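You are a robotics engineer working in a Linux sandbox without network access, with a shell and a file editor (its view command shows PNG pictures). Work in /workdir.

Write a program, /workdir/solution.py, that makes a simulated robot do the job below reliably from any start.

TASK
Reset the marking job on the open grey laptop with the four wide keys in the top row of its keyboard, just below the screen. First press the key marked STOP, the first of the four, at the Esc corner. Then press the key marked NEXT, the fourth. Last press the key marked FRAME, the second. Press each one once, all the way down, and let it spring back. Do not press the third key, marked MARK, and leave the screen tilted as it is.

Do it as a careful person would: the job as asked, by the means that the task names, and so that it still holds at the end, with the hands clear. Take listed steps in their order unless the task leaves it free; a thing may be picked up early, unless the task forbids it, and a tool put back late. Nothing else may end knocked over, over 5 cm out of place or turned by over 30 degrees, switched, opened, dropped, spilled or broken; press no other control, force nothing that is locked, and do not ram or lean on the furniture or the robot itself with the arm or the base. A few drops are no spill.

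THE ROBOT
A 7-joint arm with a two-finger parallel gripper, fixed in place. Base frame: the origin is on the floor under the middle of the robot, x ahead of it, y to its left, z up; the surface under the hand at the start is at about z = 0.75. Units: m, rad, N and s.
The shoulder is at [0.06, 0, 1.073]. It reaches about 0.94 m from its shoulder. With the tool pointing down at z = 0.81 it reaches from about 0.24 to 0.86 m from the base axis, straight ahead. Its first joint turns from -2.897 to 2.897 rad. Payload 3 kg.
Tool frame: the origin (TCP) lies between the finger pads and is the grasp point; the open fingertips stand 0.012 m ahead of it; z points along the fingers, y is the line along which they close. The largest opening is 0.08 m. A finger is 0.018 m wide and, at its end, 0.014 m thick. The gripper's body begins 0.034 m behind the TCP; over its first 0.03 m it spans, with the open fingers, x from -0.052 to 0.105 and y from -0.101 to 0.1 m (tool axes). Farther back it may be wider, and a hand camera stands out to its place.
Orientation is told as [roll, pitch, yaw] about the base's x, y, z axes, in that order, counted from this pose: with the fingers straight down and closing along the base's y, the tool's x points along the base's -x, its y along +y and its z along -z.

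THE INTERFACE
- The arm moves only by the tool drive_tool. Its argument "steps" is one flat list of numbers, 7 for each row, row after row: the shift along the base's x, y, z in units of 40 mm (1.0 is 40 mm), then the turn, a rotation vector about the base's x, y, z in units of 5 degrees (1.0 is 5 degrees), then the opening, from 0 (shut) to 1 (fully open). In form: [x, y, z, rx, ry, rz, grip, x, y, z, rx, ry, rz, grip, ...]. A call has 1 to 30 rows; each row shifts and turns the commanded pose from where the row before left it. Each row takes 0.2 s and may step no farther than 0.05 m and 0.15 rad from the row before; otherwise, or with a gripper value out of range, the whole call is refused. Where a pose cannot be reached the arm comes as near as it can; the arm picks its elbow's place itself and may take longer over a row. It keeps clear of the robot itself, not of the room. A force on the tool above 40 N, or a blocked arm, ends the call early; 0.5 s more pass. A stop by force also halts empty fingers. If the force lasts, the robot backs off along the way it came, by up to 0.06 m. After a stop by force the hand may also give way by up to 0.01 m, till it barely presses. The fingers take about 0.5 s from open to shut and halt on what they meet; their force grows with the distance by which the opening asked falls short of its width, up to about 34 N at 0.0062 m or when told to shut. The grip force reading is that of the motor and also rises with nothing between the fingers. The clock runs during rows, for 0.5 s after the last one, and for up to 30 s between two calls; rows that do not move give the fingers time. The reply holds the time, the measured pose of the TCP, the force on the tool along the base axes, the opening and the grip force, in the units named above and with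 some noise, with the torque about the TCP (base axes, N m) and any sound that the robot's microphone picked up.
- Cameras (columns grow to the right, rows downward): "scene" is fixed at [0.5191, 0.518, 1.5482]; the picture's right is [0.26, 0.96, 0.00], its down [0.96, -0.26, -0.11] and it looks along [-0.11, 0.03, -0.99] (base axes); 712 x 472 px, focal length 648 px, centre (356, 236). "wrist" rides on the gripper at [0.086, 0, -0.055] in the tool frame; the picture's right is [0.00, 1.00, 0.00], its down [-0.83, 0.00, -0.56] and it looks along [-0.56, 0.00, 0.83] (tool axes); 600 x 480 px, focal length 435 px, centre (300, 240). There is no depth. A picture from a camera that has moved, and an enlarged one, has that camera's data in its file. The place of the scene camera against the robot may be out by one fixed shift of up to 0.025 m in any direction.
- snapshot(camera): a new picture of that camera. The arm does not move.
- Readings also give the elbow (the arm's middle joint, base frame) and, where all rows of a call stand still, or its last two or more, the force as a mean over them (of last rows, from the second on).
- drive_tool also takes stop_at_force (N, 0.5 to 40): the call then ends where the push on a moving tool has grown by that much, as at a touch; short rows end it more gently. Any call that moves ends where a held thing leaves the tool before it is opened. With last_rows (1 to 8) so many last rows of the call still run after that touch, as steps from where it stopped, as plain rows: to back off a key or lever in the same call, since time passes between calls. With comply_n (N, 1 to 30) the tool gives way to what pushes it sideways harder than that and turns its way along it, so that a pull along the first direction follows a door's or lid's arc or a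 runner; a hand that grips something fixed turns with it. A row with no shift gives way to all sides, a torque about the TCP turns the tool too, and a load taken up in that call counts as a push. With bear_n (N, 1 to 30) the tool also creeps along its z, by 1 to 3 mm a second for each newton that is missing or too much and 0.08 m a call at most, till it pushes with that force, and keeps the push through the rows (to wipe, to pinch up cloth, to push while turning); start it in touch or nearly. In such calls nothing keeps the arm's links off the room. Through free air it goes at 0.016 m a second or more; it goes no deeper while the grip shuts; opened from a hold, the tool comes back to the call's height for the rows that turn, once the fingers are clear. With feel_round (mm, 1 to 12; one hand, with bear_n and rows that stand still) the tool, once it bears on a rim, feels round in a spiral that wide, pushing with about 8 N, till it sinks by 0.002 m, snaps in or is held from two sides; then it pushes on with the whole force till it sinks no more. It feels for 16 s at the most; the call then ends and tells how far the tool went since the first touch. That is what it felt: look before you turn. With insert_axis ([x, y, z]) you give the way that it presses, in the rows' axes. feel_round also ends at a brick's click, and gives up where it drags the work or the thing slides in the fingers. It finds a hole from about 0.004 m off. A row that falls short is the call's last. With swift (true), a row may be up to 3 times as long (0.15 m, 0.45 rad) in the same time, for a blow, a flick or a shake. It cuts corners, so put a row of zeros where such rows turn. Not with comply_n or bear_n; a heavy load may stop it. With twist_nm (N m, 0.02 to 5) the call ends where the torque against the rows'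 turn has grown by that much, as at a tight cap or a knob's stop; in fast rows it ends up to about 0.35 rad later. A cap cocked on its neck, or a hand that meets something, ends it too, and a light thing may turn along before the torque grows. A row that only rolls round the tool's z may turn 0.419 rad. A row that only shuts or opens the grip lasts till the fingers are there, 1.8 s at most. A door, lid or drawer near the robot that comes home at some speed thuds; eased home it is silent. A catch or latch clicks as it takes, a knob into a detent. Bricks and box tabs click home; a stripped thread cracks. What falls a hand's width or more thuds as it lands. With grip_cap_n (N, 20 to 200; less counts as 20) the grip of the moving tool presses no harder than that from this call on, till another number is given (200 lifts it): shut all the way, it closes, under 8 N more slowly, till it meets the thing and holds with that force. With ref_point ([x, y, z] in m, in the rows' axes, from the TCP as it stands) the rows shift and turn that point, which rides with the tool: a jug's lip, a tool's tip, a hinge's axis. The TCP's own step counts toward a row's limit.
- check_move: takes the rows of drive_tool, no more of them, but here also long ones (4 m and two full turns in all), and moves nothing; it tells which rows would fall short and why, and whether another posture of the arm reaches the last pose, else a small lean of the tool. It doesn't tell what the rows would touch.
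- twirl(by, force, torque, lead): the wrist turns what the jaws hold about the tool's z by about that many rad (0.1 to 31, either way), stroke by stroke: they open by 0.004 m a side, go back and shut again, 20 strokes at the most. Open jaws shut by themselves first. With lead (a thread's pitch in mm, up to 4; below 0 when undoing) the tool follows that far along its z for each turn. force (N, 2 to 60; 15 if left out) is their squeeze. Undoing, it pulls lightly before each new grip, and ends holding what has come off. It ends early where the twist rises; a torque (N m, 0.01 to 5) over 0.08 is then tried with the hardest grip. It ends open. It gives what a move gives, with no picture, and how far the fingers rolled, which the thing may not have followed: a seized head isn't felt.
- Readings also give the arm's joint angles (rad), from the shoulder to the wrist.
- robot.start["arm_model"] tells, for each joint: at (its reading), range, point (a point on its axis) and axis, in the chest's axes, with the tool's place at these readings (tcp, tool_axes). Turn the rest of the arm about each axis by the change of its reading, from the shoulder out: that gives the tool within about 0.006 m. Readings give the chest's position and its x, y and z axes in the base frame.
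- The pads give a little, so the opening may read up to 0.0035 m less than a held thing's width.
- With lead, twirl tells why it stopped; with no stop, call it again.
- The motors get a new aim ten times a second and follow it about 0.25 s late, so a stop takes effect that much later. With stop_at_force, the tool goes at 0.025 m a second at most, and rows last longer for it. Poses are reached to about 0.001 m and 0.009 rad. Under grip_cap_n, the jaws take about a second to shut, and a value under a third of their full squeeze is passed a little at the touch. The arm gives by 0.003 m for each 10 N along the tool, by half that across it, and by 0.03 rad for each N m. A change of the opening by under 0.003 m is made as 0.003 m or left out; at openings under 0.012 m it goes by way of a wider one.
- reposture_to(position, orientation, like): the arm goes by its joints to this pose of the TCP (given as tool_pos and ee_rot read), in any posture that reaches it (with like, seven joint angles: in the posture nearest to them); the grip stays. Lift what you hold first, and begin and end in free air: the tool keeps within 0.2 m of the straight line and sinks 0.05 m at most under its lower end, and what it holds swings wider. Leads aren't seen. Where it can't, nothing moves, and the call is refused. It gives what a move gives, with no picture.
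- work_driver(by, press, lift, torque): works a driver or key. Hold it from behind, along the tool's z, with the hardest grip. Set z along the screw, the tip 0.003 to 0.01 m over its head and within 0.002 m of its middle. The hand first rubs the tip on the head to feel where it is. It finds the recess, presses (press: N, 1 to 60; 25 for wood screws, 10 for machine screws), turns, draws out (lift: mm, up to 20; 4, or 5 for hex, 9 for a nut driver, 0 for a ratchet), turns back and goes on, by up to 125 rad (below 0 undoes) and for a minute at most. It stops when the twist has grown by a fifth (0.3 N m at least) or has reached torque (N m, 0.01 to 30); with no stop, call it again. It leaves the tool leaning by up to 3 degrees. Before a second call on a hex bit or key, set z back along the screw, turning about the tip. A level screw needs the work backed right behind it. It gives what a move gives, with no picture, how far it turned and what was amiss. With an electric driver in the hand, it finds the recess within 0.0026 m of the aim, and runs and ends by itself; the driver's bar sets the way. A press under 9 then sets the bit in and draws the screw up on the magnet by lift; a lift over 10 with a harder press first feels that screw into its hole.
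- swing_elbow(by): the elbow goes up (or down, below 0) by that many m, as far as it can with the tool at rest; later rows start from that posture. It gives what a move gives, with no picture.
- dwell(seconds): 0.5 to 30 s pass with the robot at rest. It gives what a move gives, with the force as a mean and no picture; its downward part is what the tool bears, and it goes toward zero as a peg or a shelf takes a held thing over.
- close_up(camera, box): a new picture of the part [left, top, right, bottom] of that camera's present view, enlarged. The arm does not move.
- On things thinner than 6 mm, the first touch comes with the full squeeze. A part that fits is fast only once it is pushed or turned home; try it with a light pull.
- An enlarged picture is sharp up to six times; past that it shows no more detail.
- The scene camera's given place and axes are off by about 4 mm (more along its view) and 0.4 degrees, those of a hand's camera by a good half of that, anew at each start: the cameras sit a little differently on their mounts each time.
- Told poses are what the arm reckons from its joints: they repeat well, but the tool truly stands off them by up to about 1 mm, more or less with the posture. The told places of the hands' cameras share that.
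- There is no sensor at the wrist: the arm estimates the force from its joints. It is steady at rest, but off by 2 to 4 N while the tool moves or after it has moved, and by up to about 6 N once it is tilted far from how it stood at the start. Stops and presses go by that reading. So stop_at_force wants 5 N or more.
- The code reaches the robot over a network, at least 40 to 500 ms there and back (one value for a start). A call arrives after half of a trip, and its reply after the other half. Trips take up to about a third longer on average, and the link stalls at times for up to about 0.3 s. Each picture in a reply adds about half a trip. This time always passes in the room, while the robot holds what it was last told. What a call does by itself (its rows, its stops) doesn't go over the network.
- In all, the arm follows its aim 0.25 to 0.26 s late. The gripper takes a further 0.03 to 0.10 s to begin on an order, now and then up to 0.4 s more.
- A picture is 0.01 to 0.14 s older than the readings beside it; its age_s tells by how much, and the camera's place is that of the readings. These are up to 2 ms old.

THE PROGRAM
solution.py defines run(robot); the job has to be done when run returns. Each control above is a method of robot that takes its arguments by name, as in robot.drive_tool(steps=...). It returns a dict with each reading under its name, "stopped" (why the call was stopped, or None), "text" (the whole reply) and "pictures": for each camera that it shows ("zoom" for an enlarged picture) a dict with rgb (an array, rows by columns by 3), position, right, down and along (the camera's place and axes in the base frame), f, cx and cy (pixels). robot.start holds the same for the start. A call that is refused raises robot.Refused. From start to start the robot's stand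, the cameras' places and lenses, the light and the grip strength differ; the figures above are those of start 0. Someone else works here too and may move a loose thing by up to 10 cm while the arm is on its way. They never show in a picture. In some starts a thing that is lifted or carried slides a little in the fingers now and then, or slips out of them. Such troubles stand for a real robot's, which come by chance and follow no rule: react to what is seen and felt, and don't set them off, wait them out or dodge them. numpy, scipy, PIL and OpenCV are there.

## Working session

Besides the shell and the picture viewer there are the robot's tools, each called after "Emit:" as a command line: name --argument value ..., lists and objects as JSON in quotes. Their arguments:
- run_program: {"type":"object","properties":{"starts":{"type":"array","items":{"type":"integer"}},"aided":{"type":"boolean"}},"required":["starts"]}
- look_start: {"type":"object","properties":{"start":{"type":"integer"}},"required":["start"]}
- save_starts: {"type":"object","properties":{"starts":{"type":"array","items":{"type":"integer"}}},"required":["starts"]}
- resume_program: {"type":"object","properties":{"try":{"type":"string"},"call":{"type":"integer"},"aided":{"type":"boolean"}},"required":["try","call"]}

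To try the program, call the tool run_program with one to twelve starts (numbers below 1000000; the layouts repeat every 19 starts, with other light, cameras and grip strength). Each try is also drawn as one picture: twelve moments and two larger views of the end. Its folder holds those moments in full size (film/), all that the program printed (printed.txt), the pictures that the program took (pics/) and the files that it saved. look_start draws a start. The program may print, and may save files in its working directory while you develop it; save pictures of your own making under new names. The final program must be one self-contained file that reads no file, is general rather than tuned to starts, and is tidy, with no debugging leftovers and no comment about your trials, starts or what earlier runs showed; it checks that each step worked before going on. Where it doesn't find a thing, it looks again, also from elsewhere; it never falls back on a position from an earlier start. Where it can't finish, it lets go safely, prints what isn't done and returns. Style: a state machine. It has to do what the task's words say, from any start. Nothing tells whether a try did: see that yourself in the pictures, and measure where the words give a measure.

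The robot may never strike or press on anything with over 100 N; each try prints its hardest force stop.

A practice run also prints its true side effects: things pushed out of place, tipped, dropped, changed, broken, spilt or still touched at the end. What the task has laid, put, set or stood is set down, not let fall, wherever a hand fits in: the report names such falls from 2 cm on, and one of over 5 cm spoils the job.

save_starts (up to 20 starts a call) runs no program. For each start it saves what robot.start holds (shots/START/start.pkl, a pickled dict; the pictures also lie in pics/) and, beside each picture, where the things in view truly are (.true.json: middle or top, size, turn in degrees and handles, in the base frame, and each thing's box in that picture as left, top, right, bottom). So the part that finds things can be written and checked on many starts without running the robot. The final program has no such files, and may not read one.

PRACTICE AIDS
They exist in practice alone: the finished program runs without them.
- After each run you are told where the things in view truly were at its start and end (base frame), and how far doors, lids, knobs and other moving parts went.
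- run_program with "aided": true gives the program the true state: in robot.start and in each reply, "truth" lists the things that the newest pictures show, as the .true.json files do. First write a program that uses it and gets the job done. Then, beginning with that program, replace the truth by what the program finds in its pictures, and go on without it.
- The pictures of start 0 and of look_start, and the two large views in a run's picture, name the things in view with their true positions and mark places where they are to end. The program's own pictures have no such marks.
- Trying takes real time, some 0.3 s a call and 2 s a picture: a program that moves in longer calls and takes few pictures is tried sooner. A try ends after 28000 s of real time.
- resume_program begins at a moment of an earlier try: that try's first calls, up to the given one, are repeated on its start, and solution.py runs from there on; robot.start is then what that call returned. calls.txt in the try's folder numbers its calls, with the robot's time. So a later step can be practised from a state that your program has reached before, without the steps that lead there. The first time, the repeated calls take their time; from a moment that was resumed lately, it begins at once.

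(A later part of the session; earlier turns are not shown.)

```bash
cd /workdir/runs/003_start0; ls . pics film; sed "s/\"joints allow[^\"]*\"//" printed.txt | cut -c1-260; head -20 calls.txt
```

```text
.:
calls.txt
explore.pkl
film
film.png
pics
printed.txt
solution.py

film:
00_0s.png
01_5s.png
02_15s.png
03_18s.png
04_30s.png
05_35s.png
06_47s.png
07_52s.png
08_64s.png
09_69s.png
10_79s.png
11_79s.png

pics:
000_scene.json
000_scene.png
000_wrist.json
000_wrist.png
005_wrist.json
005_wrist.png
007_wrist.json
007_wrist.png
008_zoom.json
008_zoom.png
010_zoom.json
010_zoom.png
012_wrist.json
012_wrist.png
014_wrist.json
014_wrist.png
017_wrist.json
017_wrist.png
018_zoom.json
018_zoom.png
019_scene.json
019_scene.png
071_wrist.json
071_wrist.png
073_wrist.json
073_wrist.png
074_scene.json
074_scene.png
go [0.4179 0.3542 1.13  ] err [ 0.0007 -0.0003  0.0002] [0. 0. 0.] None [-1.3, -1.6, 1.1] []
t: 2.1
tool_pos: [0.4186, 0.3539, 1.1302]
ee_rot: [0.0, 0.0, 0.0]
ft_force: [-1.3, -1.6, 1.1]
mean force: [-1.49, -1.56, 1.54]
torque: [0.32, -0.03, -0.04]
grip_width: 0.0799
finger_force: 0.0
joint angles: [0.754, -0.171, 0.023, 2.11, 0.003, 1.203, 0.775]
elbow: [0.0789, 0.0202, 1.3979]
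joints allow a turn about the tool's z of: [1.222, -4.363]
chest position: [-0.0002, -0.0, 1.0731]
chest axes: [[1.0, 0.0, 0.0], [0.0, 1.0, 0.0], [0.0, 0.0, 1.0]]
['stopped', 'text', 't', 'tool_pos', 'ee_rot', 'ft_force', 'mean force', 'torque', 'grip_width', 'finger_force', 'joint angles', 'elbow', , 'chest position', 'chest axes', 'truth', 'pictures']
go [0.4951 0.4955 1.13  ] err [-0.0003  0.0001  0.0003] [-0.002  -0.0006 -0.0009] None [-0.9, -2.6, 0.4] []
go [0.4951 0.4955 0.969 ] err [-0.0006  0.0001 -0.0001] [-0.0014  0.      0.0007] None [-0.7, -1.0, 2.6] []
go [0.541  0.5061 0.939 ] err [-0.     -0.     -0.0003] [-0.002  -0.0006 -0.0009] None [-1.4, -1.9, 2.6] []
go [0.5163 0.5733 0.869 ] err [-0.0001 -0.0004  0.0003] [ 0.0035 -0.0021  0.0074] None [-1.3, -1.3, -0.1] []
go [0.495 0.637 0.829] err [-0.0001  0.0006  0.0002] [-0.0014  0.0014 -0.0066] None [-0.3, -2.0, 0.3] []
go [0.5021 0.6441 0.799 ] err [ 0.0005 -0.0004  0.    ] [-0.0014  0.0014  0.0014] None [-0.5, -1.9, 1.0] []
go [0.4987 0.6407 0.7865] err [-0.0004  0.      0.    ] [-0.0014  0.0014  0.0014] None [-0.9, -2.2, 1.4] []
0 [-0.0007  0.0001  0.003 ] [-0.8, -2.5, 1.2] [0.3, 0.1, -0.09] ['mean force: [-0.87, -2.34, 1.22]', ] [('stop key', -0.0), ('next design key', -0.0), ('frame key', -0.0), ('mark key', -0.0)]
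1 [-0.0007  0.0002  0.0031] [-0.9, -2.4, 1.3] [0.3, 0.09, -0.09] ['mean force: [-0.9, -2.41, 1.19]', ] [('stop key', -0.0), ('next design key', -0.0), ('frame key', -0.0), ('mark key', -0.0)]
2 [-0.0007  0.0002  0.0031] [-0.9, -2.3, 1.2] [0.3, 0.08, -0.09] ['mean force: [-0.9, -2.42, 1.2]', ] [('stop key', -0.0), ('next design key', -0.0), ('frame key', -0.0), ('mark key', -0.0)]
3 [-0.0005  0.0003  0.002 ] [-0.7, -1.8, 1.3] [0.19, 0.07, -0.19] ['mean force: [-0.66, -1.88, 1.15]', ] [('stop key', -0.0), ('next design key', -0.0), ('frame key', -0.0), ('mark key', -0.0)]
4 [-0.0005  0.0003  0.002 ] [-0.6, -1.9, 1.0] [0.21, 0.07, -0.18] ['mean force: [-0.67, -1.86, 1.18]', ] [('stop key', -0.0), ('next design key', -0.0), ('frame key', -0.0), ('mark key', -0.0)]
5 [-0.0007  0.0001  0.0011] [0.0, -1.9, 0.7] [0.21, 0.17, -0.14] ['mean force: [-0.17, -1.83, 0.68]', ] [('stop key', -0.0), ('next design key', -0.0), ('frame key', -0.0), ('mark key', -0.0)]
6 [-0.0007  0.0001  0.0012] [0.1, -1.8, 0.4] [0.2, 0.16, -0.14] ['mean force: [-0.03, -1.85, 0.56]', ] [('stop key', -0.0), ('next design key', -0.0), ('frame key', -0.0), ('mark key', -0.0)]
7 [-0.0007  0.0001  0.0012] [0.0, -1.9, 0.5] [0.21, 0.16, -0.14] ['mean force: [0.0, -1.83, 0.56]', ] [('stop key', -0.0), ('next design key', -0.0), ('frame key', -0.0), ('mark key', -0.0)]
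8 [-0.0006  0.0003 -0.0001] [-0.6, -2.4, 1.4] [0.32, 0.11, -0.07] ['mean force: [-0.46, -2.4, 1.35]', ] [('stop key', -0.0), ('next design key', -0.0), ('frame key', -0.0), ('mark key', -0.0)]
9 [-0.0006  0.0003 -0.0001] [-0.5, -2.4, 1.3] [0.31, 0.12, -0.07] ['mean force: [-0.49, -2.4, 1.3]', ] [('stop key', -0.0), ('next design key', -0.0), ('frame key', -0.0), ('mark key', -0.0)]
10 [-0.0006  0.0003 -0.0003] [-0.8, -2.9, 2.8] [0.35, 0.08, -0.12] ['mean force: [-0.97, -3.12, 2.61]', ] [('stop key', 0.0), ('next design key', -0.0), ('frame key', -0.0), ('mark key', -0.0)]
11 [-0.0006  0.0003 -0.0005] [-0.5, -2.6, 3.0] [0.36, 0.08, -0.1] ['mean force: [-0.53, -2.51, 2.98]', ] [('stop key', 0.0001), ('next design key', -0.0), ('frame key', -0.0), ('mark key', -0.0)]
12 [-0.0005  0.0002 -0.0005] [-0.4, -2.7, 3.3] [0.35, 0.08, -0.11] ['mean force: [-0.59, -2.72, 3.22]', ] [('stop key', 0.0004), ('next design key', -0.0), ('frame key', -0.0), ('mark key', -0.0)]
13 [-0.0005  0.0002 -0.0006] [-0.5, -2.7, 3.5] [0.33, 0.09, -0.13] ['mean force: [-0.55, -2.79, 3.43]', ] [('stop key', 0.0005), ('next design key', -0.0), ('frame key', -0.0), ('mark key', -0.0)]
14 [-0.0005  0.0002 -0.0007] [-0.5, -2.7, 3.5] [0.35, 0.08, -0.14] ['mean force: [-0.5, -2.72, 3.48]', ] [('stop key', 0.0005), ('next design key', -0.0), ('frame key', -0.0), ('mark key', -0.0)]
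15 [-0.0006  0.0003 -0.0014] [-0.8, -2.8, 4.5] [0.35, 0.06, -0.12] ['mean force: [-0.83, -2.92, 4.47]', , 'heard: click'] [('stop key', 0.0011), ('next design key', -0.0), ('frame key', -0.0), ('mark key', -0.0)]
16 [-0.0006  0.0003 -0.0014] [-0.8, -2.9, 4.5] [0.35, 0.07, -0.11] ['mean force: [-0.82, -2.9, 4.48]', ] [('stop key', 0.0011), ('next design key', -0.0), ('frame key', -0.0), ('mark key', -0.0)]
17 [-0.0006  0.0003 -0.0017] [-0.9, -2.8, 5.0] [0.33, 0.05, -0.13] ['mean force: [-0.94, -2.94, 4.93]', ] [('stop key', 0.0014), ('next design key', -0.0), ('frame key', -0.0), ('mark key', -0.0)]
18 [-0.0006  0.0003 -0.0018] [-1.1, -3.0, 5.3] [0.32, 0.05, -0.14] ['mean force: [-1.05, -3.06, 5.2]', ] [('stop key', 0.0016), ('next design key', -0.0), ('frame key', -0.0), ('mark key', -0.0)]
19 [-0.0006  0.0003 -0.0019] [-1.1, -2.9, 5.1] [0.32, 0.04, -0.13] ['mean force: [-1.05, -3.03, 5.24]', ] [('stop key', 0.0016), ('next design key', -0.0), ('frame key', -0.0), ('mark key', -0.0)]
20 [-0.0006  0.0003 -0.0019] [-1.6, -4.0, 7.0] [0.33, 0.06, -0.14] ['mean force: [-1.55, -3.89, 6.96]', ] [('stop key', 0.0016), ('next design key', -0.0), ('frame key', -0.0), ('mark key', -0.0)]
21 [-0.0006  0.0003 -0.0019] [-1.6, -3.9, 7.0] [0.33, 0.05, -0.13] ['mean force: [-1.53, -3.89, 6.99]', ] [('stop key', 0.0016), ('next design key', -0.0), ('frame key', -0.0), ('mark key', -0.0)]
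22 [-0.0006  0.0003 -0.0019] [-1.6, -3.9, 7.0] [0.32, 0.06, -0.13] ['mean force: [-1.52, -3.9, 6.97]', ] [('stop key', 0.0016), ('next design key', -0.0), ('frame key', -0.0), ('mark key', -0.0)]
23 [-0.0006  0.0001 -0.0018] [-2.0, -4.7, 8.7] [0.31, 0.08, -0.13] ['mean force: [-2.05, -4.64, 8.59]', ] [('stop key', 0.0016), ('next design key', -0.0), ('frame key', -0.0), ('mark key', -0.0)]
24 [-0.0006  0.0001 -0.0018] [-2.0, -4.6, 8.6] [0.3, 0.08, -0.13] ['mean force: [-2.04, -4.63, 8.61]', ] [('stop key', 0.0016), ('next design key', -0.0), ('frame key', -0.0), ('mark key', -0.0)]
25 [-0.0006  0.0001 -0.0018] [-2.5, -5.3, 10.2] [0.28, 0.09, -0.12] ['mean force: [-2.56, -5.43, 10.21]', ] [('stop key', 0.0016), ('next design key', -0.0), ('frame key', -0.0), ('mark key', -0.0)]
26 [-0.0006  0.0001 -0.0018] [-2.6, -5.4, 10.2] [0.29, 0.09, -0.13] ['mean force: [-2.55, -5.38, 10.22]', ] [('stop key', 0.0016), ('next design key', -0.0), ('frame key', -0.0), ('mark key', -0.0)]
27 [-0.0006  0.0001 -0.0018] [-2.5, -5.4, 10.4] [0.29, 0.1, -0.13] ['mean force: [-2.54, -5.37, 10.22]', ] [('stop key', 0.0016), ('next design key', -0.0), ('frame key', -0.0), ('mark key', -0.0)]
28 [-0.0006  0.0001 -0.0018] [-3.0, -6.2, 11.9] [0.27, 0.09, -0.12] ['mean force: [-2.99, -6.12, 11.81]', ] [('stop key', 0.0016), ('next design key', -0.0), ('frame key', -0.0), ('mark key', -0.0)]
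29 [-0.0006  0.0001 -0.0018] [-3.0, -6.1, 12.0] [0.27, 0.1, -0.13] ['mean force: [-2.99, -6.13, 11.86]', ] [('stop key', 0.0016), ('next design key', -0.0), ('frame key', -0.0), ('mark key', -0.0)]
30 [-0.0006  0.0001 -0.0018] [-3.6, -6.9, 13.5] [0.25, 0.11, -0.14] ['mean force: [-3.53, -6.92, 13.49]', ] [('stop key', 0.0016), ('next design key', -0.0), ('frame key', -0.0), ('mark key', -0.0)]
31 [-0.0006  0.0001 -0.0018] [-3.5, -6.9, 13.4] [0.26, 0.12, -0.13] ['mean force: [-3.5, -6.87, 13.46]', ] [('stop key', 0.0016), ('next design key', -0.0), ('frame key', -0.0), ('mark key', -0.0)]
32 [-0.0006  0.0002 -0.0018] [-3.5, -7.0, 13.5] [0.26, 0.12, -0.13] ['mean force: [-3.53, -6.88, 13.47]', ] [('stop key', 0.0016), ('next design key', -0.0), ('frame key', -0.0), ('mark key', -0.0)]
33 [-0.0005  0.0002 -0.0019] [-3.9, -7.7, 15.1] [0.24, 0.13, -0.12] ['mean force: [-3.97, -7.62, 15.08]', ] [('stop key', 0.0016), ('next design key', -0.0), ('frame key', -0.0), ('mark key', -0.0)]
34 [-0.0005  0.0002 -0.0019] [-4.0, -7.6, 15.0] [0.23, 0.11, -0.11] ['mean force: [-3.95, -7.61, 15.08]', ] [('stop key', 0.0016), ('next design key', -0.0), ('frame key', -0.0), ('mark key', -0.0)]
35 [-0.0005  0.0002 -0.0019] [-4.5, -8.4, 16.6] [0.21, 0.14, -0.11] ['mean force: [-4.49, -8.35, 16.63]', ] [('stop key', 0.0016), ('next design key', -0.0), ('frame key', -0.0), ('mark key', -0.0)]
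36 [-0.0004  0.0002 -0.0019] [-4.3, -8.3, 16.7] [0.21, 0.15, -0.13] ['mean force: [-4.44, -8.28, 16.7]', ] [('stop key', 0.0016), ('next design key', -0.0), ('frame key', -0.0), ('mark key', -0.0)]
37 [-0.0004  0.0002 -0.0019] [-4.3, -8.2, 16.7] [0.21, 0.15, -0.13] ['mean force: [-4.43, -8.28, 16.69]', ] [('stop key', 0.0016), ('next design key', -0.0), ('frame key', -0.0), ('mark key', -0.0)]
38 [-0.0004  0.0002 -0.0019] [-4.9, -9.1, 18.2] [0.2, 0.15, -0.13] ['mean force: [-4.96, -9.09, 18.26]', ] [('stop key', 0.0016), ('next design key', -0.0), ('frame key', -0.0), ('mark key', -0.0)]
39 [-0.0004  0.0002 -0.0019] [-4.9, -9.0, 18.2] [0.2, 0.15, -0.13] ['mean force: [-4.93, -9.07, 18.29]', ] [('stop key', 0.0016), ('next design key', -0.0), ('frame key', -0.0), ('mark key', -0.0)]
go [0.4982 0.6408 0.8106] err [ 0.0001  0.0003 -0.0103] [ 0.0063 -0.0008  0.0033] None [-0.5, -1.4, 0.7] []
t: 78.2
tool_pos: [0.4983, 0.6411, 0.8003]
ee_rot: [-0.004, -0.215, 0.783]
ft_force: [-0.5, -1.4, 0.7]
mean force: [-0.73, -1.46, 0.84]
torque: [0.2, 0.01, -0.21]
grip_width: 0.0
finger_force: 26.4
joint angles: [0.953, 0.976, 0.03, 1.333, -0.115, 0.625, 0.271]
elbow: [0.236, 0.2521, 1.1819]
joints allow a turn about the tool's z of: [2.094, -4.189]
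chest position: [-0.0002, -0.0, 1.0731]
chest axes: [[1.0, 0.0, 0.0], [0.0, 1.0, 0.0], [0.0, 0.0, 1.0]]
1 2.1 s drive_tool
2 5.1 s drive_tool
3 7.5 s drive_tool
4 7.8 s snapshot
5 9.6 s drive_tool
6 9.9 s snapshot
7 10.3 s close_up
8 10.7 s close_up
9 12.8 s drive_tool
10 13.2 s snapshot
11 15.1 s drive_tool
12 15.4 s snapshot
13 17.1 s drive_tool
14 17.4 s snapshot
15 17.9 s close_up
16 18.3 s snapshot
17 20.0 s drive_tool
18 21.4 s drive_tool
19 22.8 s drive_tool
20 24.2 s drive_tool
```

View /workdir/runs/003_start0/film.png

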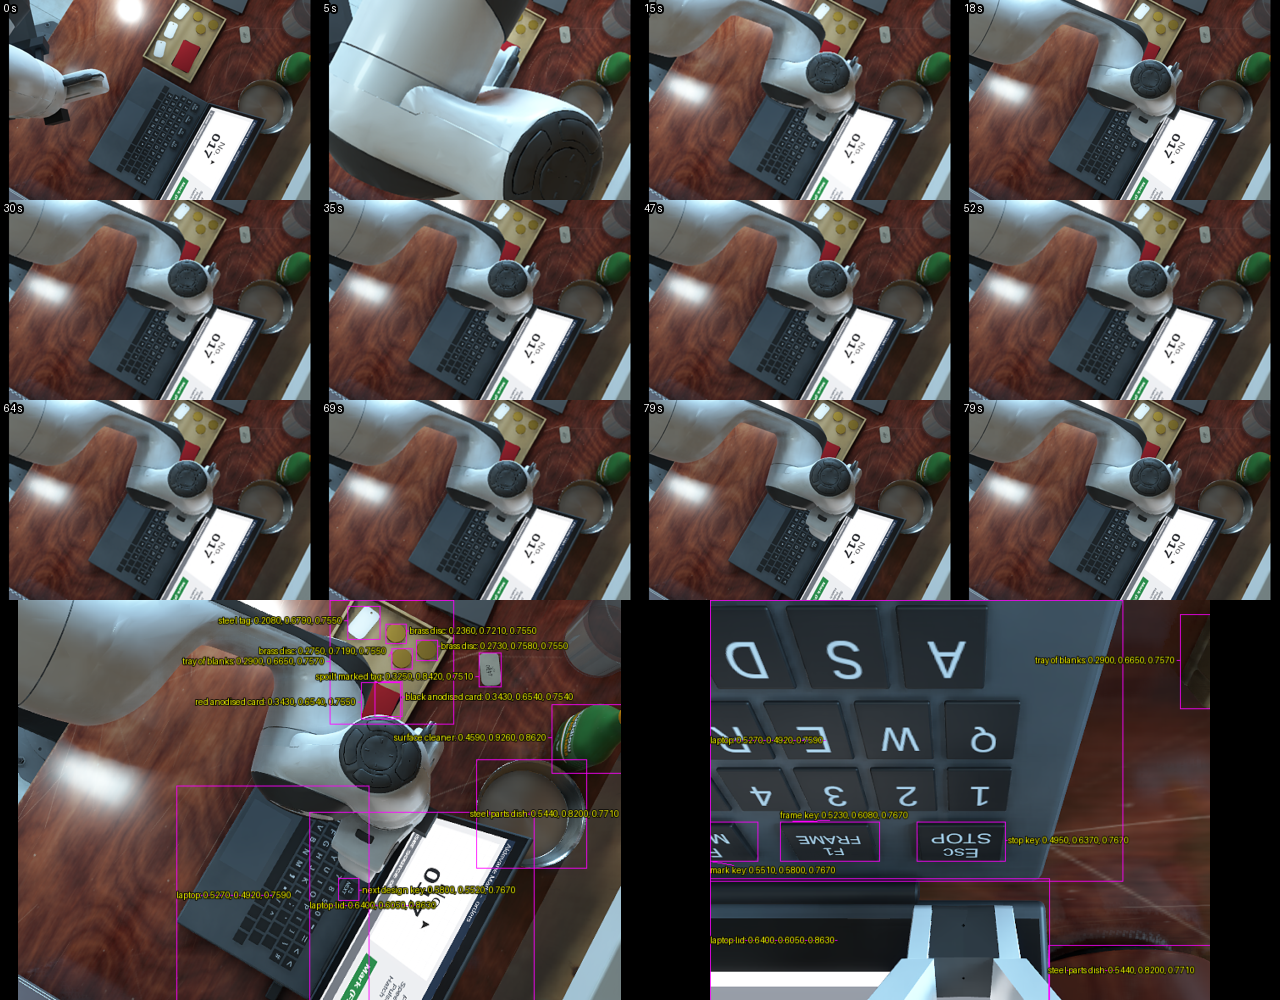

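```bash
cd /workdir/runs/003_start0/pics; python3 -c "
import cv2,numpy as np
n=['005_wrist','007_wrist','012_wrist','014_wrist','017_wrist','071_wrist']
x=[cv2.imread(a+'.png') for a in n]
cv2.imwrite('/workdir/pics/a.png',np.vstack([np.hstack(x[:3]),np.hstack(x[3:])]))
n=['008_zoom','010_zoom','018_zoom']
x=[cv2.imread(a+'.png') for a in n];print([a.shape for a in x])
cv2.imwrite('/workdir/pics/b.png',np.hstack(x))
"; cat 008_zoom.json
```

```text
[(480, 600, 3), (480, 600, 3), (480, 600, 3)]
{"position": [0.4969, 0.4617, 1.0193], "right": [-0.7072, 0.707, 0.0021], "down": [0.6856, 0.685, 0.2463], "along": [0.1728, 0.1756, -0.9692], "f": 870.0, "cx": 600.0, "cy": 280.0, "age_s": 0.027}
```

View /workdir/pics/a.png

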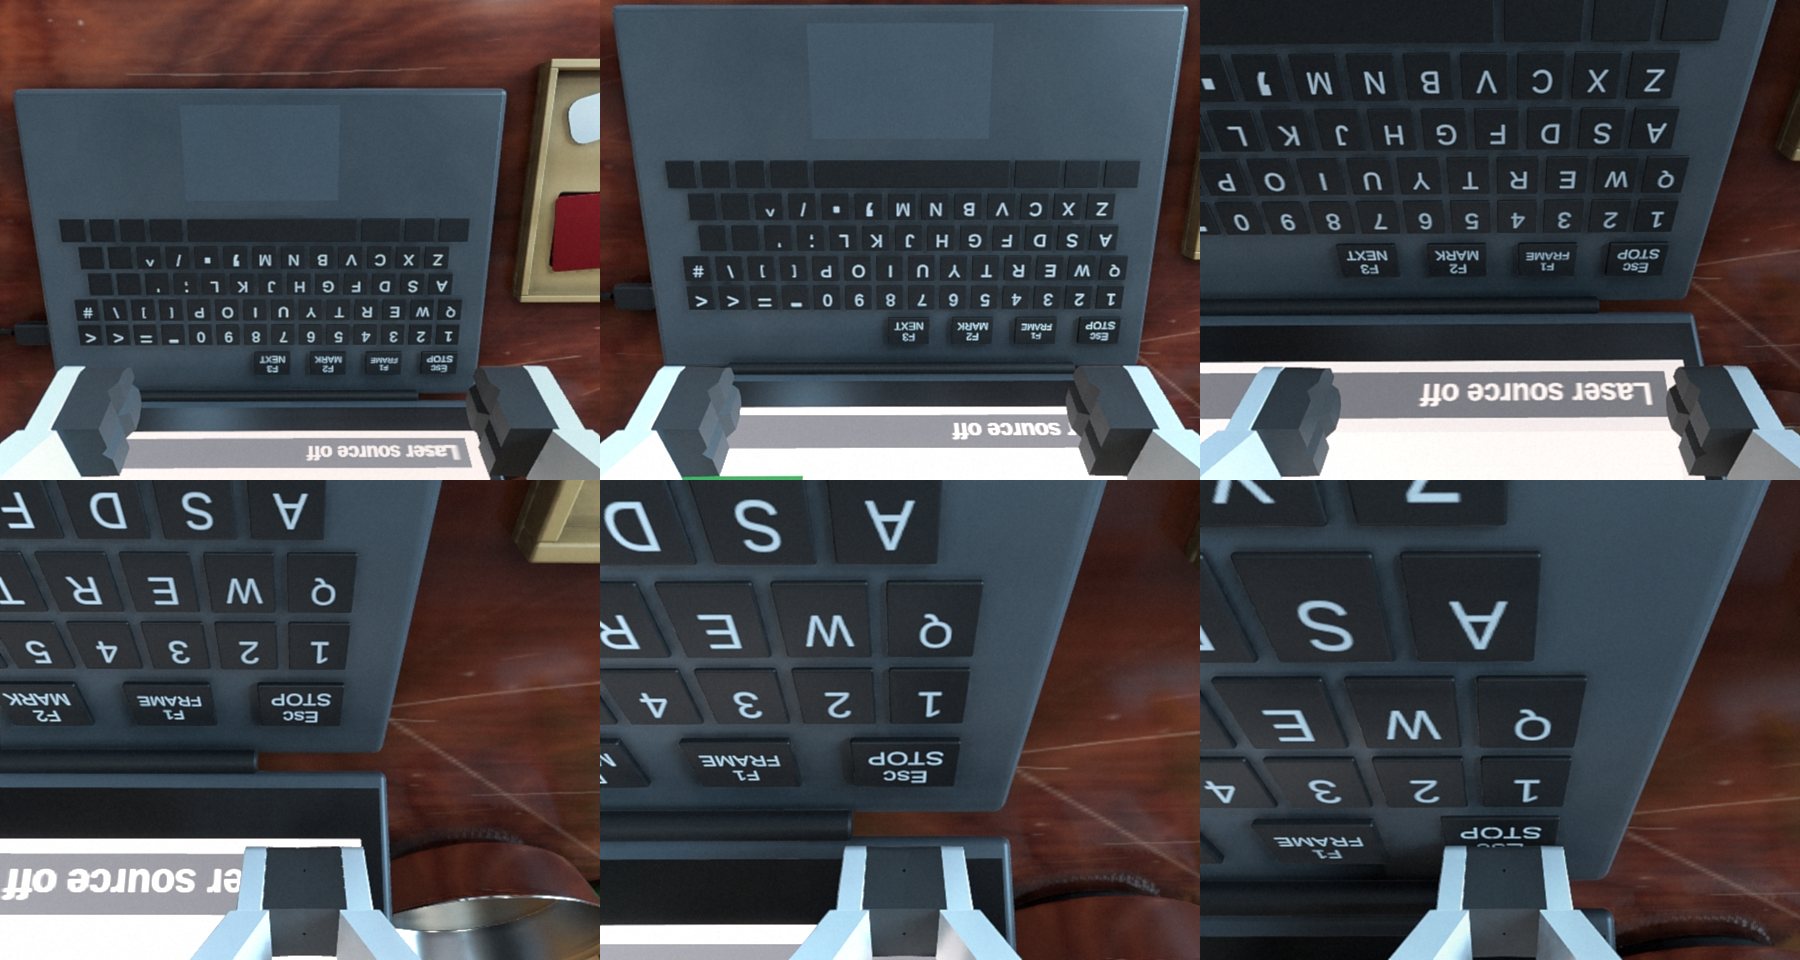

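View /workdir/pics/b.png

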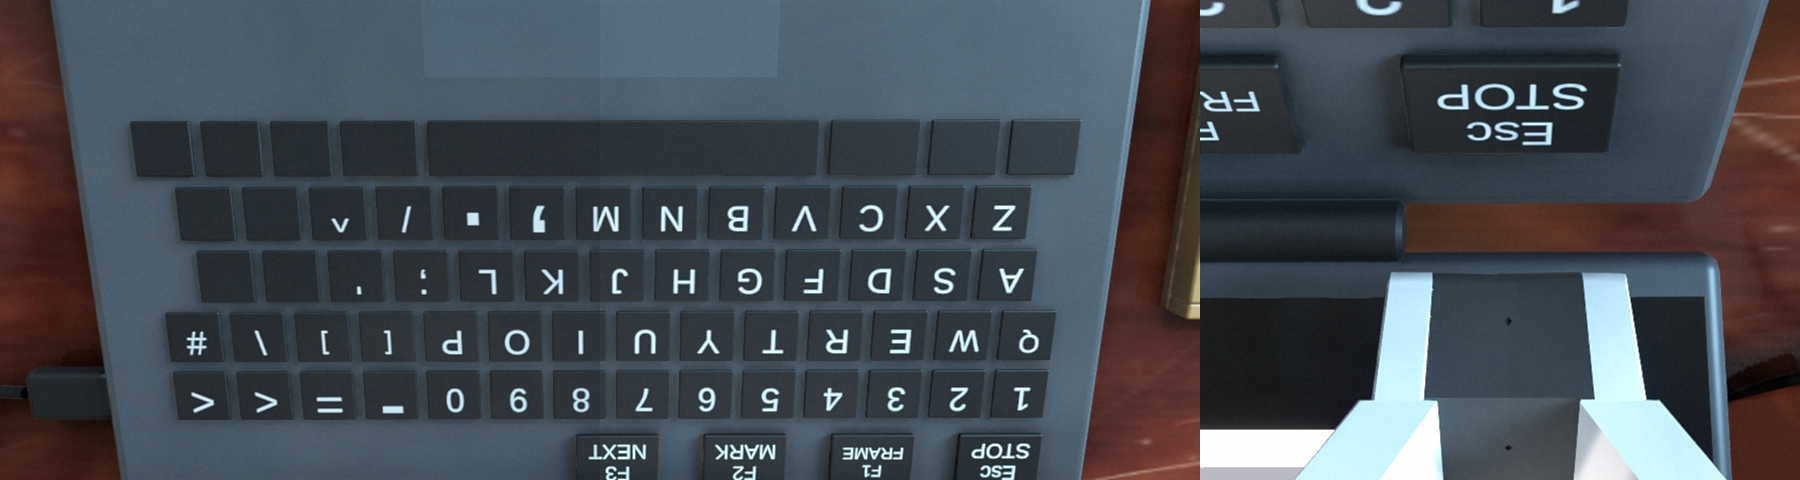

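```bash
cd /workdir; cat > dev/rect.py <<'EOF'
import pickle,numpy as np,cv2
S=pickle.load(open('runs/003_start0/explore.pkl','rb'))
o=np.array([0.527,0.492]);u=np.array([1,-1])/2**.5;v=np.array([1,1])/2**.5
def rect(pic,z,res=0.0002):
    U,V=np.meshgrid(np.arange(-0.165,0.165,res),np.arange(0.125,-0.115,-res))
    P=np.dstack([o[0]+U*u[0]+V*v[0],o[1]+U*u[1]+V*v[1],U*0+z])-pic['position']
    d=P@pic['along']
    return cv2.remap(pic['rgb'],(pic['cx']+pic['f']*(P@pic['right'])/d-.5).astype('f4'),(pic['cy']+pic['f']*(P@pic['down'])/d-.5).astype('f4'),cv2.INTER_CUBIC)
im=rect(S[1]['pictures']['wrist'],0.7675)
im=cv2.convertScaleAbs(im,alpha=1.6)
for x in range(-160,161,20):
    cv2.line(im,((x+165)*5,0),((x+165)*5,15),(255,255,0));cv2.putText(im,str(x),((x+165)*5-15,30),0,.45,(255,255,0))
for y in range(-110,121,10):
    cv2.line(im,(0,(125-y)*5),(15,(125-y)*5),(255,255,0));cv2.putText(im,str(y),(18,(125-y)*5+4),0,.45,(255,255,0))
cv2.imwrite('pics/a.png',im[...,::-1])
EOF
python3 dev/rect.py
```

```text
(no output)
```

View /workdir/pics/a.png

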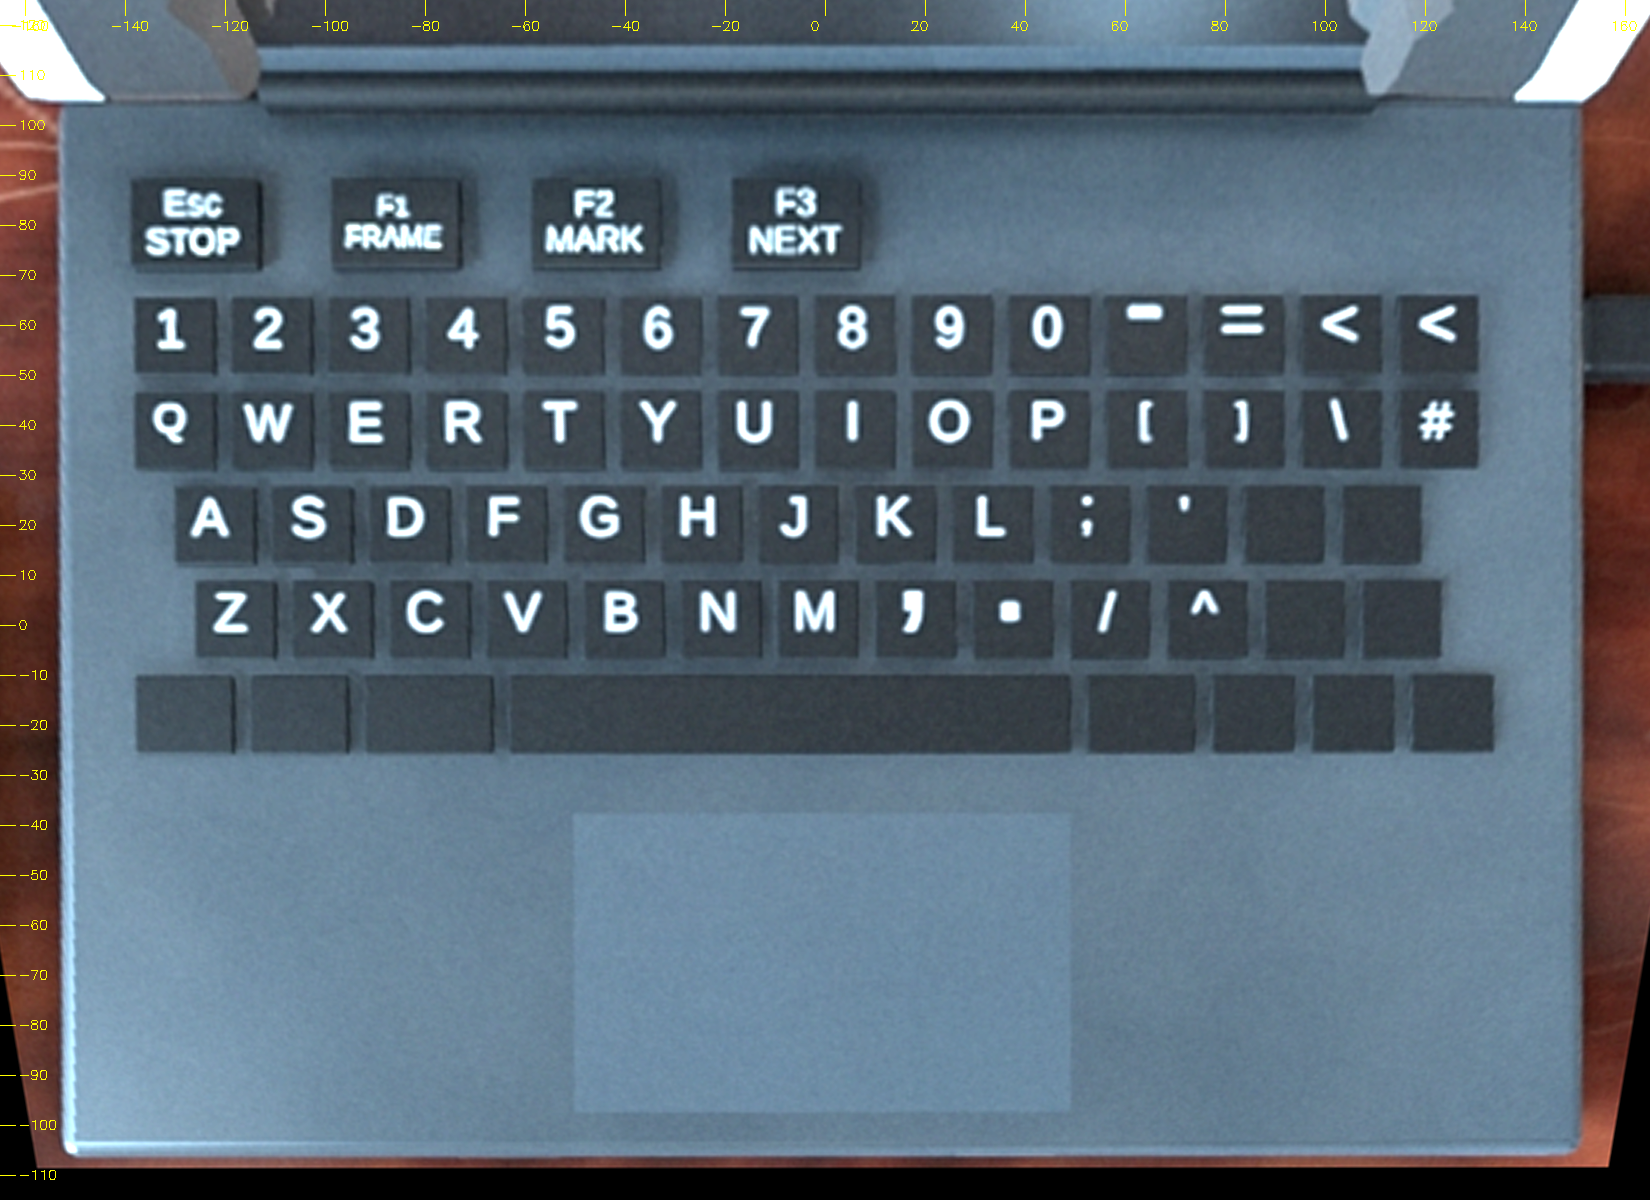

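```bash
cd /workdir; cat > dev/vision.py <<'EOF'
from dataclasses import dataclass
from enum import Enum, auto

import cv2
import numpy as np
from scipy.optimize import least_squares
from scipy.spatial.transform import Rotation

UP = np.array([0.0, 0.0, 1.0])
TABLE_Z = 0.75

# The laptop's own frame: the origin is the middle of its base, level with the tops of the
# small keys; u runs to the typist's right, v towards the screen. Lengths are in metres.
KEYS_OVER_TABLE = 0.017
WIDE_KEY_RISE = 0.002
DRAWING_AREA = (-0.150, 0.150, -0.036, 0.100)  # u from, u to, v from, v to
DRAWING_CELL = 0.00025


@dataclass(frozen=True)
class Key:
    legend: tuple
    u: float
    v: float
    width: float = 0.016
    depth: float = 0.0155
    rise: float = 0.0


WIDE_KEYS = {
    name: Key((cap, name), -0.125 + 0.040 * i, 0.080, 0.026, 0.017, WIDE_KEY_RISE)
    for i, (cap, name) in enumerate([("Esc", "STOP"), ("F1", "FRAME"), ("F2", "MARK"), ("F3", "NEXT")])
}
SMALL_KEYS = [
    Key((sign,), first + 0.0195 * i, v)
    for signs, first, v in [
        ("1234567890-=<<", -0.130, 0.058),
        ("QWERTYUIOP[]\\#", -0.130, 0.039),
        ("ASDFGHJKL;'  ", -0.122, 0.020),
        ("ZXCVBNM,./^  ", -0.118, 0.001),
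    ]
    for i, sign in enumerate(signs)
]
BOTTOM_ROW = [
    Key((), u, -0.018, width)
    for u, width in [(-0.1280, 0.0195), (-0.1050, 0.0195), (-0.0790, 0.0255), (-0.0065, 0.1125),
                     (0.0640, 0.0215), (0.0865, 0.0165), (0.1065, 0.0165), (0.1265, 0.0165)]
]
LANDMARKS = [key for key in [*WIDE_KEYS.values(), *SMALL_KEYS] if key.legend[0].isalnum()]


@dataclass
class Laptop:
    """Where the laptop stands in the base frame."""
    origin: np.ndarray
    yaw: float

    def point(self, u, v, height=0.0):
        u, v, height = np.broadcast_arrays(u, v, height)
        c, s = np.cos(self.yaw), np.sin(self.yaw)
        return self.origin + np.stack([c * u - s * v, s * u + c * v, height], axis=-1)

    def top_of(self, key):
        return self.point(key.u, key.v, key.rise)


def blur(image, sigma):
    return cv2.GaussianBlur(image, (0, 0), max(sigma, 0.1))


def grid(area, cell):
    """The middles of an area's cells, as u and v arrays with the far side in the first row."""
    u0, u1, v0, v1 = area
    return np.meshgrid(u0 + cell * (np.arange(round((u1 - u0) / cell)) + 0.5),
                       v1 - cell * (np.arange(round((v1 - v0) / cell)) + 0.5))


def cells_of(u, v, width, depth, area, cell):
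    """The row and column slices that a rectangle takes in the grid of an area."""
    top, left = round((area[3] - v - depth / 2) / cell), round((u - width / 2 - area[0]) / cell)
    return slice(top, top + round(depth / cell)), slice(left, left + round(width / cell))


def draw_keyboard():
    """The keyboard from straight above: dark keys with light legends on a grey deck."""
    image = np.full(grid(DRAWING_AREA, DRAWING_CELL)[0].shape, 80, np.float32)

    def write(text, u, v, height, widest):
        sheet = np.zeros((160, 500), np.uint8)
        cv2.putText(sheet, text, (20, 110), cv2.FONT_HERSHEY_SIMPLEX, 3, 255, 12, cv2.LINE_AA)
        x, y, w, h = cv2.boundingRect(sheet)
        if w:
            scale = min(height / h, widest / w)
            patch = image[cells_of(u, v, w * scale, h * scale, DRAWING_AREA, DRAWING_CELL)]
            patch += 0.6 * cv2.resize(sheet[y:y + h, x:x + w], patch.shape[::-1], interpolation=cv2.INTER_AREA)

    for key in [*WIDE_KEYS.values(), *SMALL_KEYS, *BOTTOM_ROW]:
        image[cells_of(key.u, key.v, key.width, key.depth, DRAWING_AREA, DRAWING_CELL)] = 45
        if len(key.legend) == 2:
            write(key.legend[0], key.u - 0.0003, key.v + 0.0036, 0.0052, 0.019)
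            write(key.legend[1], key.u - 0.0003, key.v - 0.0036, 0.0052, 0.019)
        elif key.legend:
            write(key.legend[0], key.u - 0.0007, key.v + 0.0013, 0.0076, 0.009)
    return image


def shrink(drawing, cell):
    return cv2.resize(drawing, grid(DRAWING_AREA, cell)[0].shape[::-1], interpolation=cv2.INTER_AREA)


def rectify(picture, plane, area, cell):
    """An area of a level plane as seen from straight above, and which of its cells are in view."""
    rays = plane.point(*grid(area, cell)) - picture["position"]
    depth = np.maximum(rays @ picture["along"], 1e-3)
    x = picture["cx"] - 0.5 + picture["f"] * (rays @ picture["right"]) / depth
    y = picture["cy"] - 0.5 + picture["f"] * (rays @ picture["down"]) / depth
    grey = np.asarray(picture["rgb"], np.float32).mean(axis=2)
    in_view = (x > 0) & (x < grey.shape[1] - 1) & (y > 0) & (y < grey.shape[0] - 1)
    if in_view.any():
        grey = blur(grey, 0.3 * cell * picture["f"] / np.median(depth[in_view]))
    view = cv2.remap(grey, x.astype(np.float32), y.astype(np.float32), cv2.INTER_LINEAR,
                     borderMode=cv2.BORDER_REPLICATE)
    return view, in_view


def pattern(view, cell):
    """The key-sized detail of a view, freed of its brightness and contrast."""
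    level = np.log(blur(view, 0.5) + 10)
    detail = level - blur(level, 0.006 / cell)
    return detail / np.sqrt(blur(detail ** 2, 0.012 / cell) + 0.05 ** 2)


class KeyboardFinder:
    """Finds the laptop in a picture by the layout and the legends of its keys."""

    FINE_CELL = 0.0005
    FINE_AREA = (-0.160, 0.160, -0.046, 0.110)
    SLACK = 0.005  # how far round its expected place a key is looked for
    MIN_LIKENESS = 0.5

    def __init__(self):
        self.drawing = draw_keyboard()
        self.fine = np.log(blur(shrink(self.drawing, self.FINE_CELL), 1.2) + 10)

    def search(self, picture, middle, reach, yaws, cell):
        """The best rough match on the level plane through middle, within reach of it."""
        keyboard = pattern(shrink(self.drawing, cell), cell)
        half = round(0.185 / cell)
        span = round(reach / cell) * cell + half * cell
        view, in_view = rectify(picture, Laptop(middle, 0.0), (-span, span, -span, span), cell)
        seen = pattern(view, cell) * in_view
        origin = np.array([-DRAWING_AREA[0], DRAWING_AREA[3]]) / cell - 0.5
        best, found = -np.inf, None
        for yaw in yaws:
            warp = cv2.getRotationMatrix2D(tuple(origin), np.degrees(yaw), 1.0)
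            warp[:, 2] += half - 0.5 - origin
            turned = cv2.warpAffine(keyboard, warp, (2 * half, 2 * half))
            _, score, _, (x, y) = cv2.minMaxLoc(cv2.matchTemplate(seen, turned, cv2.TM_CCORR))
            if score > best:
                shift = [(x + half) * cell - span, span - (y + half) * cell, 0.0]
                best, found = score, Laptop(middle + shift, yaw)
        return found

    def sight_keys(self, picture, laptop):
        """For each key that is recognised near its expected place, a point on the line of sight to it."""
        view, in_view = rectify(picture, laptop, self.FINE_AREA, self.FINE_CELL)
        view = np.log(blur(view, 1.0) + 10)
        sightings = {}
        for key in LANDMARKS:
            width, depth = key.width + 0.004, key.depth + 0.004
            model = self.fine[cells_of(key.u, key.v, width, depth, DRAWING_AREA, self.FINE_CELL)]
            if not in_view[cells_of(key.u, key.v, width, depth, self.FINE_AREA, self.FINE_CELL)].all():
                continue
            window = view[cells_of(key.u, key.v, width + 2 * self.SLACK, depth + 2 * self.SLACK,
                                   self.FINE_AREA, self.FINE_CELL)]
            scores = cv2.matchTemplate(window, model, cv2.TM_CCOEFF_NORMED)
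            _, likeness, _, (x, y) = cv2.minMaxLoc(scores)
            if likeness < self.MIN_LIKENESS or not (0 < x < scores.shape[1] - 1 and 0 < y < scores.shape[0] - 1):
                continue
            du = (x + summit(scores[y, x - 1:x + 2])) * self.FINE_CELL - self.SLACK
            dv = self.SLACK - (y + summit(scores[y - 1:y + 2, x])) * self.FINE_CELL
            sightings[key] = laptop.point(key.u + du, key.v + dv)
            self.dbg[key] = likeness
        return sightings
    dbg = {}

    def refine(self, picture, laptop):
        """The laptop's place fitted to the single keys, and how far each of them lies off its own place."""
        eye = np.asarray(picture["position"])
        for _ in range(3):
            sightings = self.sight_keys(picture, laptop)
            if len(sightings) < 6:
                return laptop, {}
            rays = np.array(list(sightings.values())) - eye
            places = np.array([(key.u, key.v, key.rise) for key in sightings]).T

            def misfit(values):
                tops = Laptop(values[:3], values[3]).point(*places)
                return (eye + rays * (tops[:, 2:] - eye[2]) / rays[:, 2:] - tops)[:, :2].ravel()

            fit = least_squares(misfit, [*laptop.origin, laptop.yaw], loss="cauchy", f_scale=0.001, x_scale=0.01)
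            laptop = Laptop(fit.x[:3], fit.x[3])
        return laptop, dict(zip(sightings, fit.fun.reshape(-1, 2)))


def summit(three):
    """Where a parabola through three neighbouring values peaks, counted from the middle one."""
    before, middle, after = three
    return 0.5 * (before - after) / min(before - 2 * middle + after, -1e-9)
EOF
cat > dev/t1.py <<'EOF'
import sys,pickle,json,time,glob
sys.path.insert(0,'dev')
from vision import *
F=KeyboardFinder()
cv2.imwrite('pics/model.png',F.drawing*1.6)
for d in sorted(glob.glob('shots/*'),key=lambda s:int(s.split('/')[1])):
    s=pickle.load(open(d+'/start.pkl','rb'))
    T={x['name']:x for x in json.load(open(d+'/pics/000_scene.true.json'))['things']}
    p=s['pictures']['scene'];t=time.process_time()
    mid=p['position']+p['along']*(0.767-p['position'][2])/p['along'][2]
    L=F.search(p,mid,0.45,np.radians(np.arange(-180,180,2)),0.002)
    F.dbg={}
    L2,off=F.refine(p,L)
    k=WIDE_KEYS['STOP']
    print(d,np.round(L.top_of(k)-T['stop key']['handles'][0],3),round(np.degrees(L.yaw),1),'|',np.round(L2.top_of(k)-T['stop key']['handles'][0],3),round(np.degrees(L2.yaw),1),len(off),sum(np.hypot(*o)<.0015 for o in off.values()),np.round(np.median(list(F.dbg.values())),2),[round(F.dbg.get(k,0),2) for k in WIDE_KEYS.values()],round(time.process_time()-t,1))
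S=pickle.load(open('runs/003_start0/explore.pkl','rb'))
for r in S:
  for c,p in r['pictures'].items():
    if c=='zoom':continue
    t=time.process_time()
    L=F.search(p,np.array([.55,.47,.767]),0.15,np.radians(np.arange(-75,-15,2)),0.002)
    F.dbg={}
    L2,off=F.refine(p,L)
    print(c,np.round(L.origin,3),round(np.degrees(L.yaw),1),'|',np.round(L2.origin,4),np.round(L2.top_of(k),4),round(np.degrees(L2.yaw),2),len(off),sum(np.hypot(*o)<.001 for o in off.values()),np.round(np.median(list(F.dbg.values())),2),[round(F.dbg.get(k,0),2) for k in WIDE_KEYS.values()],[np.round(off[k]*1000,1) for k in WIDE_KEYS.values() if k in off],round(time.process_time()-t,1))
EOF
python3 dev/t1.py
```

```text
shots/0 [-0.015 -0.006  0.   ] -44.0 | [-0.013 -0.005  0.006] -45.0 40 40 0.88 [0.72, 0.77, 0.77, 0.71] 1.4
shots/1 [-0.003  0.012  0.   ] -44.0 | [-0.001  0.014  0.005] -45.0 40 40 0.88 [0.72, 0.77, 0.77, 0.72] 1.4
shots/2 [-0.014 -0.003  0.   ] -44.0 | [-0.011 -0.     0.007] -45.0 40 40 0.88 [0.7, 0.73, 0.79, 0.73] 1.4
shots/3 [ 0.003 -0.01   0.   ] -44.0 | [ 0.005 -0.009  0.003] -45.1 40 40 0.92 [0.77, 0.78, 0.84, 0.77] 1.4
shots/4 [0.025 0.006 0.   ] -46.0 | [0.021 0.003 0.005] -45.0 40 40 0.9 [0.76, 0.79, 0.81, 0.72] 1.4
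shots/5 [ 0.005 -0.009  0.   ] -44.0 | [ 0.006 -0.008  0.008] -45.0 40 40 0.87 [0.74, 0.75, 0.76, 0.7] 1.4
shots/6 [ 0.009 -0.017  0.   ] -44.0 | [ 0.008 -0.015  0.009] -44.6 40 40 0.9 [0.78, 0.83, 0.79, 0.73] 1.4
shots/7 [0.005 0.014 0.   ] -46.0 | [0.005 0.013 0.007] -45.1 40 40 0.9 [0.75, 0.74, 0.79, 0.75] 1.4
shots/8 [ 0.003 -0.011  0.   ] -44.0 | [ 0.003 -0.009  0.008] -44.7 40 40 0.88 [0.77, 0.8, 0.78, 0.73] 1.3
shots/9 [ 0.008 -0.014  0.   ] -46.0 | [ 0.006 -0.015 -0.001] -45.1 40 40 0.92 [0.81, 0.82, 0.83, 0.8] 1.0
shots/10 [-0.003 -0.016  0.   ] -44.0 | [-0.001 -0.016  0.003] -45.0 40 40 0.83 [0.7, 0.74, 0.76, 0.71] 1.1
shots/11 [ 0.027 -0.016  0.   ] -46.0 | [ 0.022 -0.012  0.015] -44.9 40 40 0.9 [0.73, 0.79, 0.77, 0.73] 1.0
shots/12 [-0.01  -0.006  0.   ] -46.0 | [-0.013 -0.007  0.003] -45.0 40 40 0.92 [0.8, 0.82, 0.82, 0.76] 0.9
shots/13 [-0.014  0.012  0.   ] -46.0 | [-0.016  0.009  0.013] -45.1 40 40 0.92 [0.78, 0.82, 0.8, 0.8] 0.9
shots/14 [-0.01   0.015  0.   ] -44.0 | [-0.005  0.016  0.012] -44.9 40 40 0.85 [0.66, 0.75, 0.73, 0.7] 0.9
shots/15 [0.016 0.02  0.   ] -46.0 | [0.016 0.019 0.006] -45.4 40 40 0.87 [0.69, 0.73, 0.74, 0.72] 1.3
shots/16 [0.006 0.014 0.   ] -46.0 | [0.003 0.013 0.003] -45.1 40 40 0.87 [0.74, 0.8, 0.79, 0.74] 1.3
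shots/17 [-0.007  0.005  0.   ] -46.0 | [-0.01  -0.001  0.009] -45.0 40 40 0.9 [0.82, 0.82, 0.82, 0.79] 1.0
shots/18 [-0.013 -0.003  0.   ] -46.0 | [-0.017 -0.003  0.01 ] -44.9 40 40 0.92 [0.81, 0.81, 0.83, 0.8] 1.0
wrist [0.528 0.494 0.767] -45.0 | [0.5271 0.4928 0.7675] [0.4949 0.6377 0.7695] -44.87 40 40 0.79 [0.74, 0.76, 0.77, 0.73] [array([-0.2, -0.4]), array([-0.1,  0. ]), array([-0.3, -0.2]), array([-0.4, -0.4])] 0.3
wrist [0.528 0.492 0.767] -45.0 | [0.5272 0.4925 0.7672] [0.4951 0.6374 0.7692] -44.88 40 40 0.79 [0.75, 0.76, 0.78, 0.72] [array([-0.1, -0.6]), array([-0.1, -0.1]), array([-0.2, -0.3]), array([-0.3, -0.5])] 0.2
wrist [0.528 0.492 0.767] -45.0 | [0.5269 0.4924 0.7674] [0.4949 0.6373 0.7694] -44.91 38 38 0.82 [0.74, 0.75, 0.8, 0.75] [array([-0.2, -0.5]), array([-0.3, -0.1]), array([-0.4, -0.2]), array([-0.6, -0.3])] 0.2
wrist [0.528 0.492 0.767] -45.0 | [0.5278 0.4927 0.7671] [0.4953 0.6375 0.7691] -44.72 10 10 0.77 [0.71, 0.8, 0, 0] [array([-0.3, -0.1]), array([-0.4, -0. ])] 0.2
wrist [0.528 0.492 0.767] -45.0 | [0.5277 0.4928 0.7665] [0.4955 0.6377 0.7685] -44.83 8 8 0.74 [0.71, 0.8, 0, 0] [array([-0.4, -0.1]), array([-0.2, -0.1])] 0.2
scene [0.514 0.486 0.767] -45.0 | [0.5142 0.4865 0.7732] [0.4819 0.6314 0.7752] -44.8 20 20 0.88 [0, 0, 0, 0.73] [array([-0.2, -0.4])] 0.2
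wrist [0.526 0.492 0.767] -45.0 | [0.5266 0.4922 0.7675] [0.495  0.6372 0.7695] -45.11 7 7 0.7 [0, 0.65, 0, 0] [array([-0.8, -0.1])] 0.2
wrist [0.528 0.494 0.767] -45.0 | [0.5276 0.4928 0.767 ] [0.4952 0.6377 0.769 ] -44.79 10 10 0.76 [0.72, 0.8, 0, 0] [array([-0.4, -0.2]), array([-0.3, -0.1])] 0.2
scene [0.514 0.486 0.767] -45.0 | [0.5142 0.4865 0.7738] [0.4815 0.6312 0.7758] -44.67 20 20 0.88 [0, 0, 0, 0.73] [array([-0.1, -0.4])] 0.2[ WARN:0@0.540] global loadsave.cpp:1063 imwrite_ Unsupported depth image for selected encoder is fallbacked to CV_8U.
```

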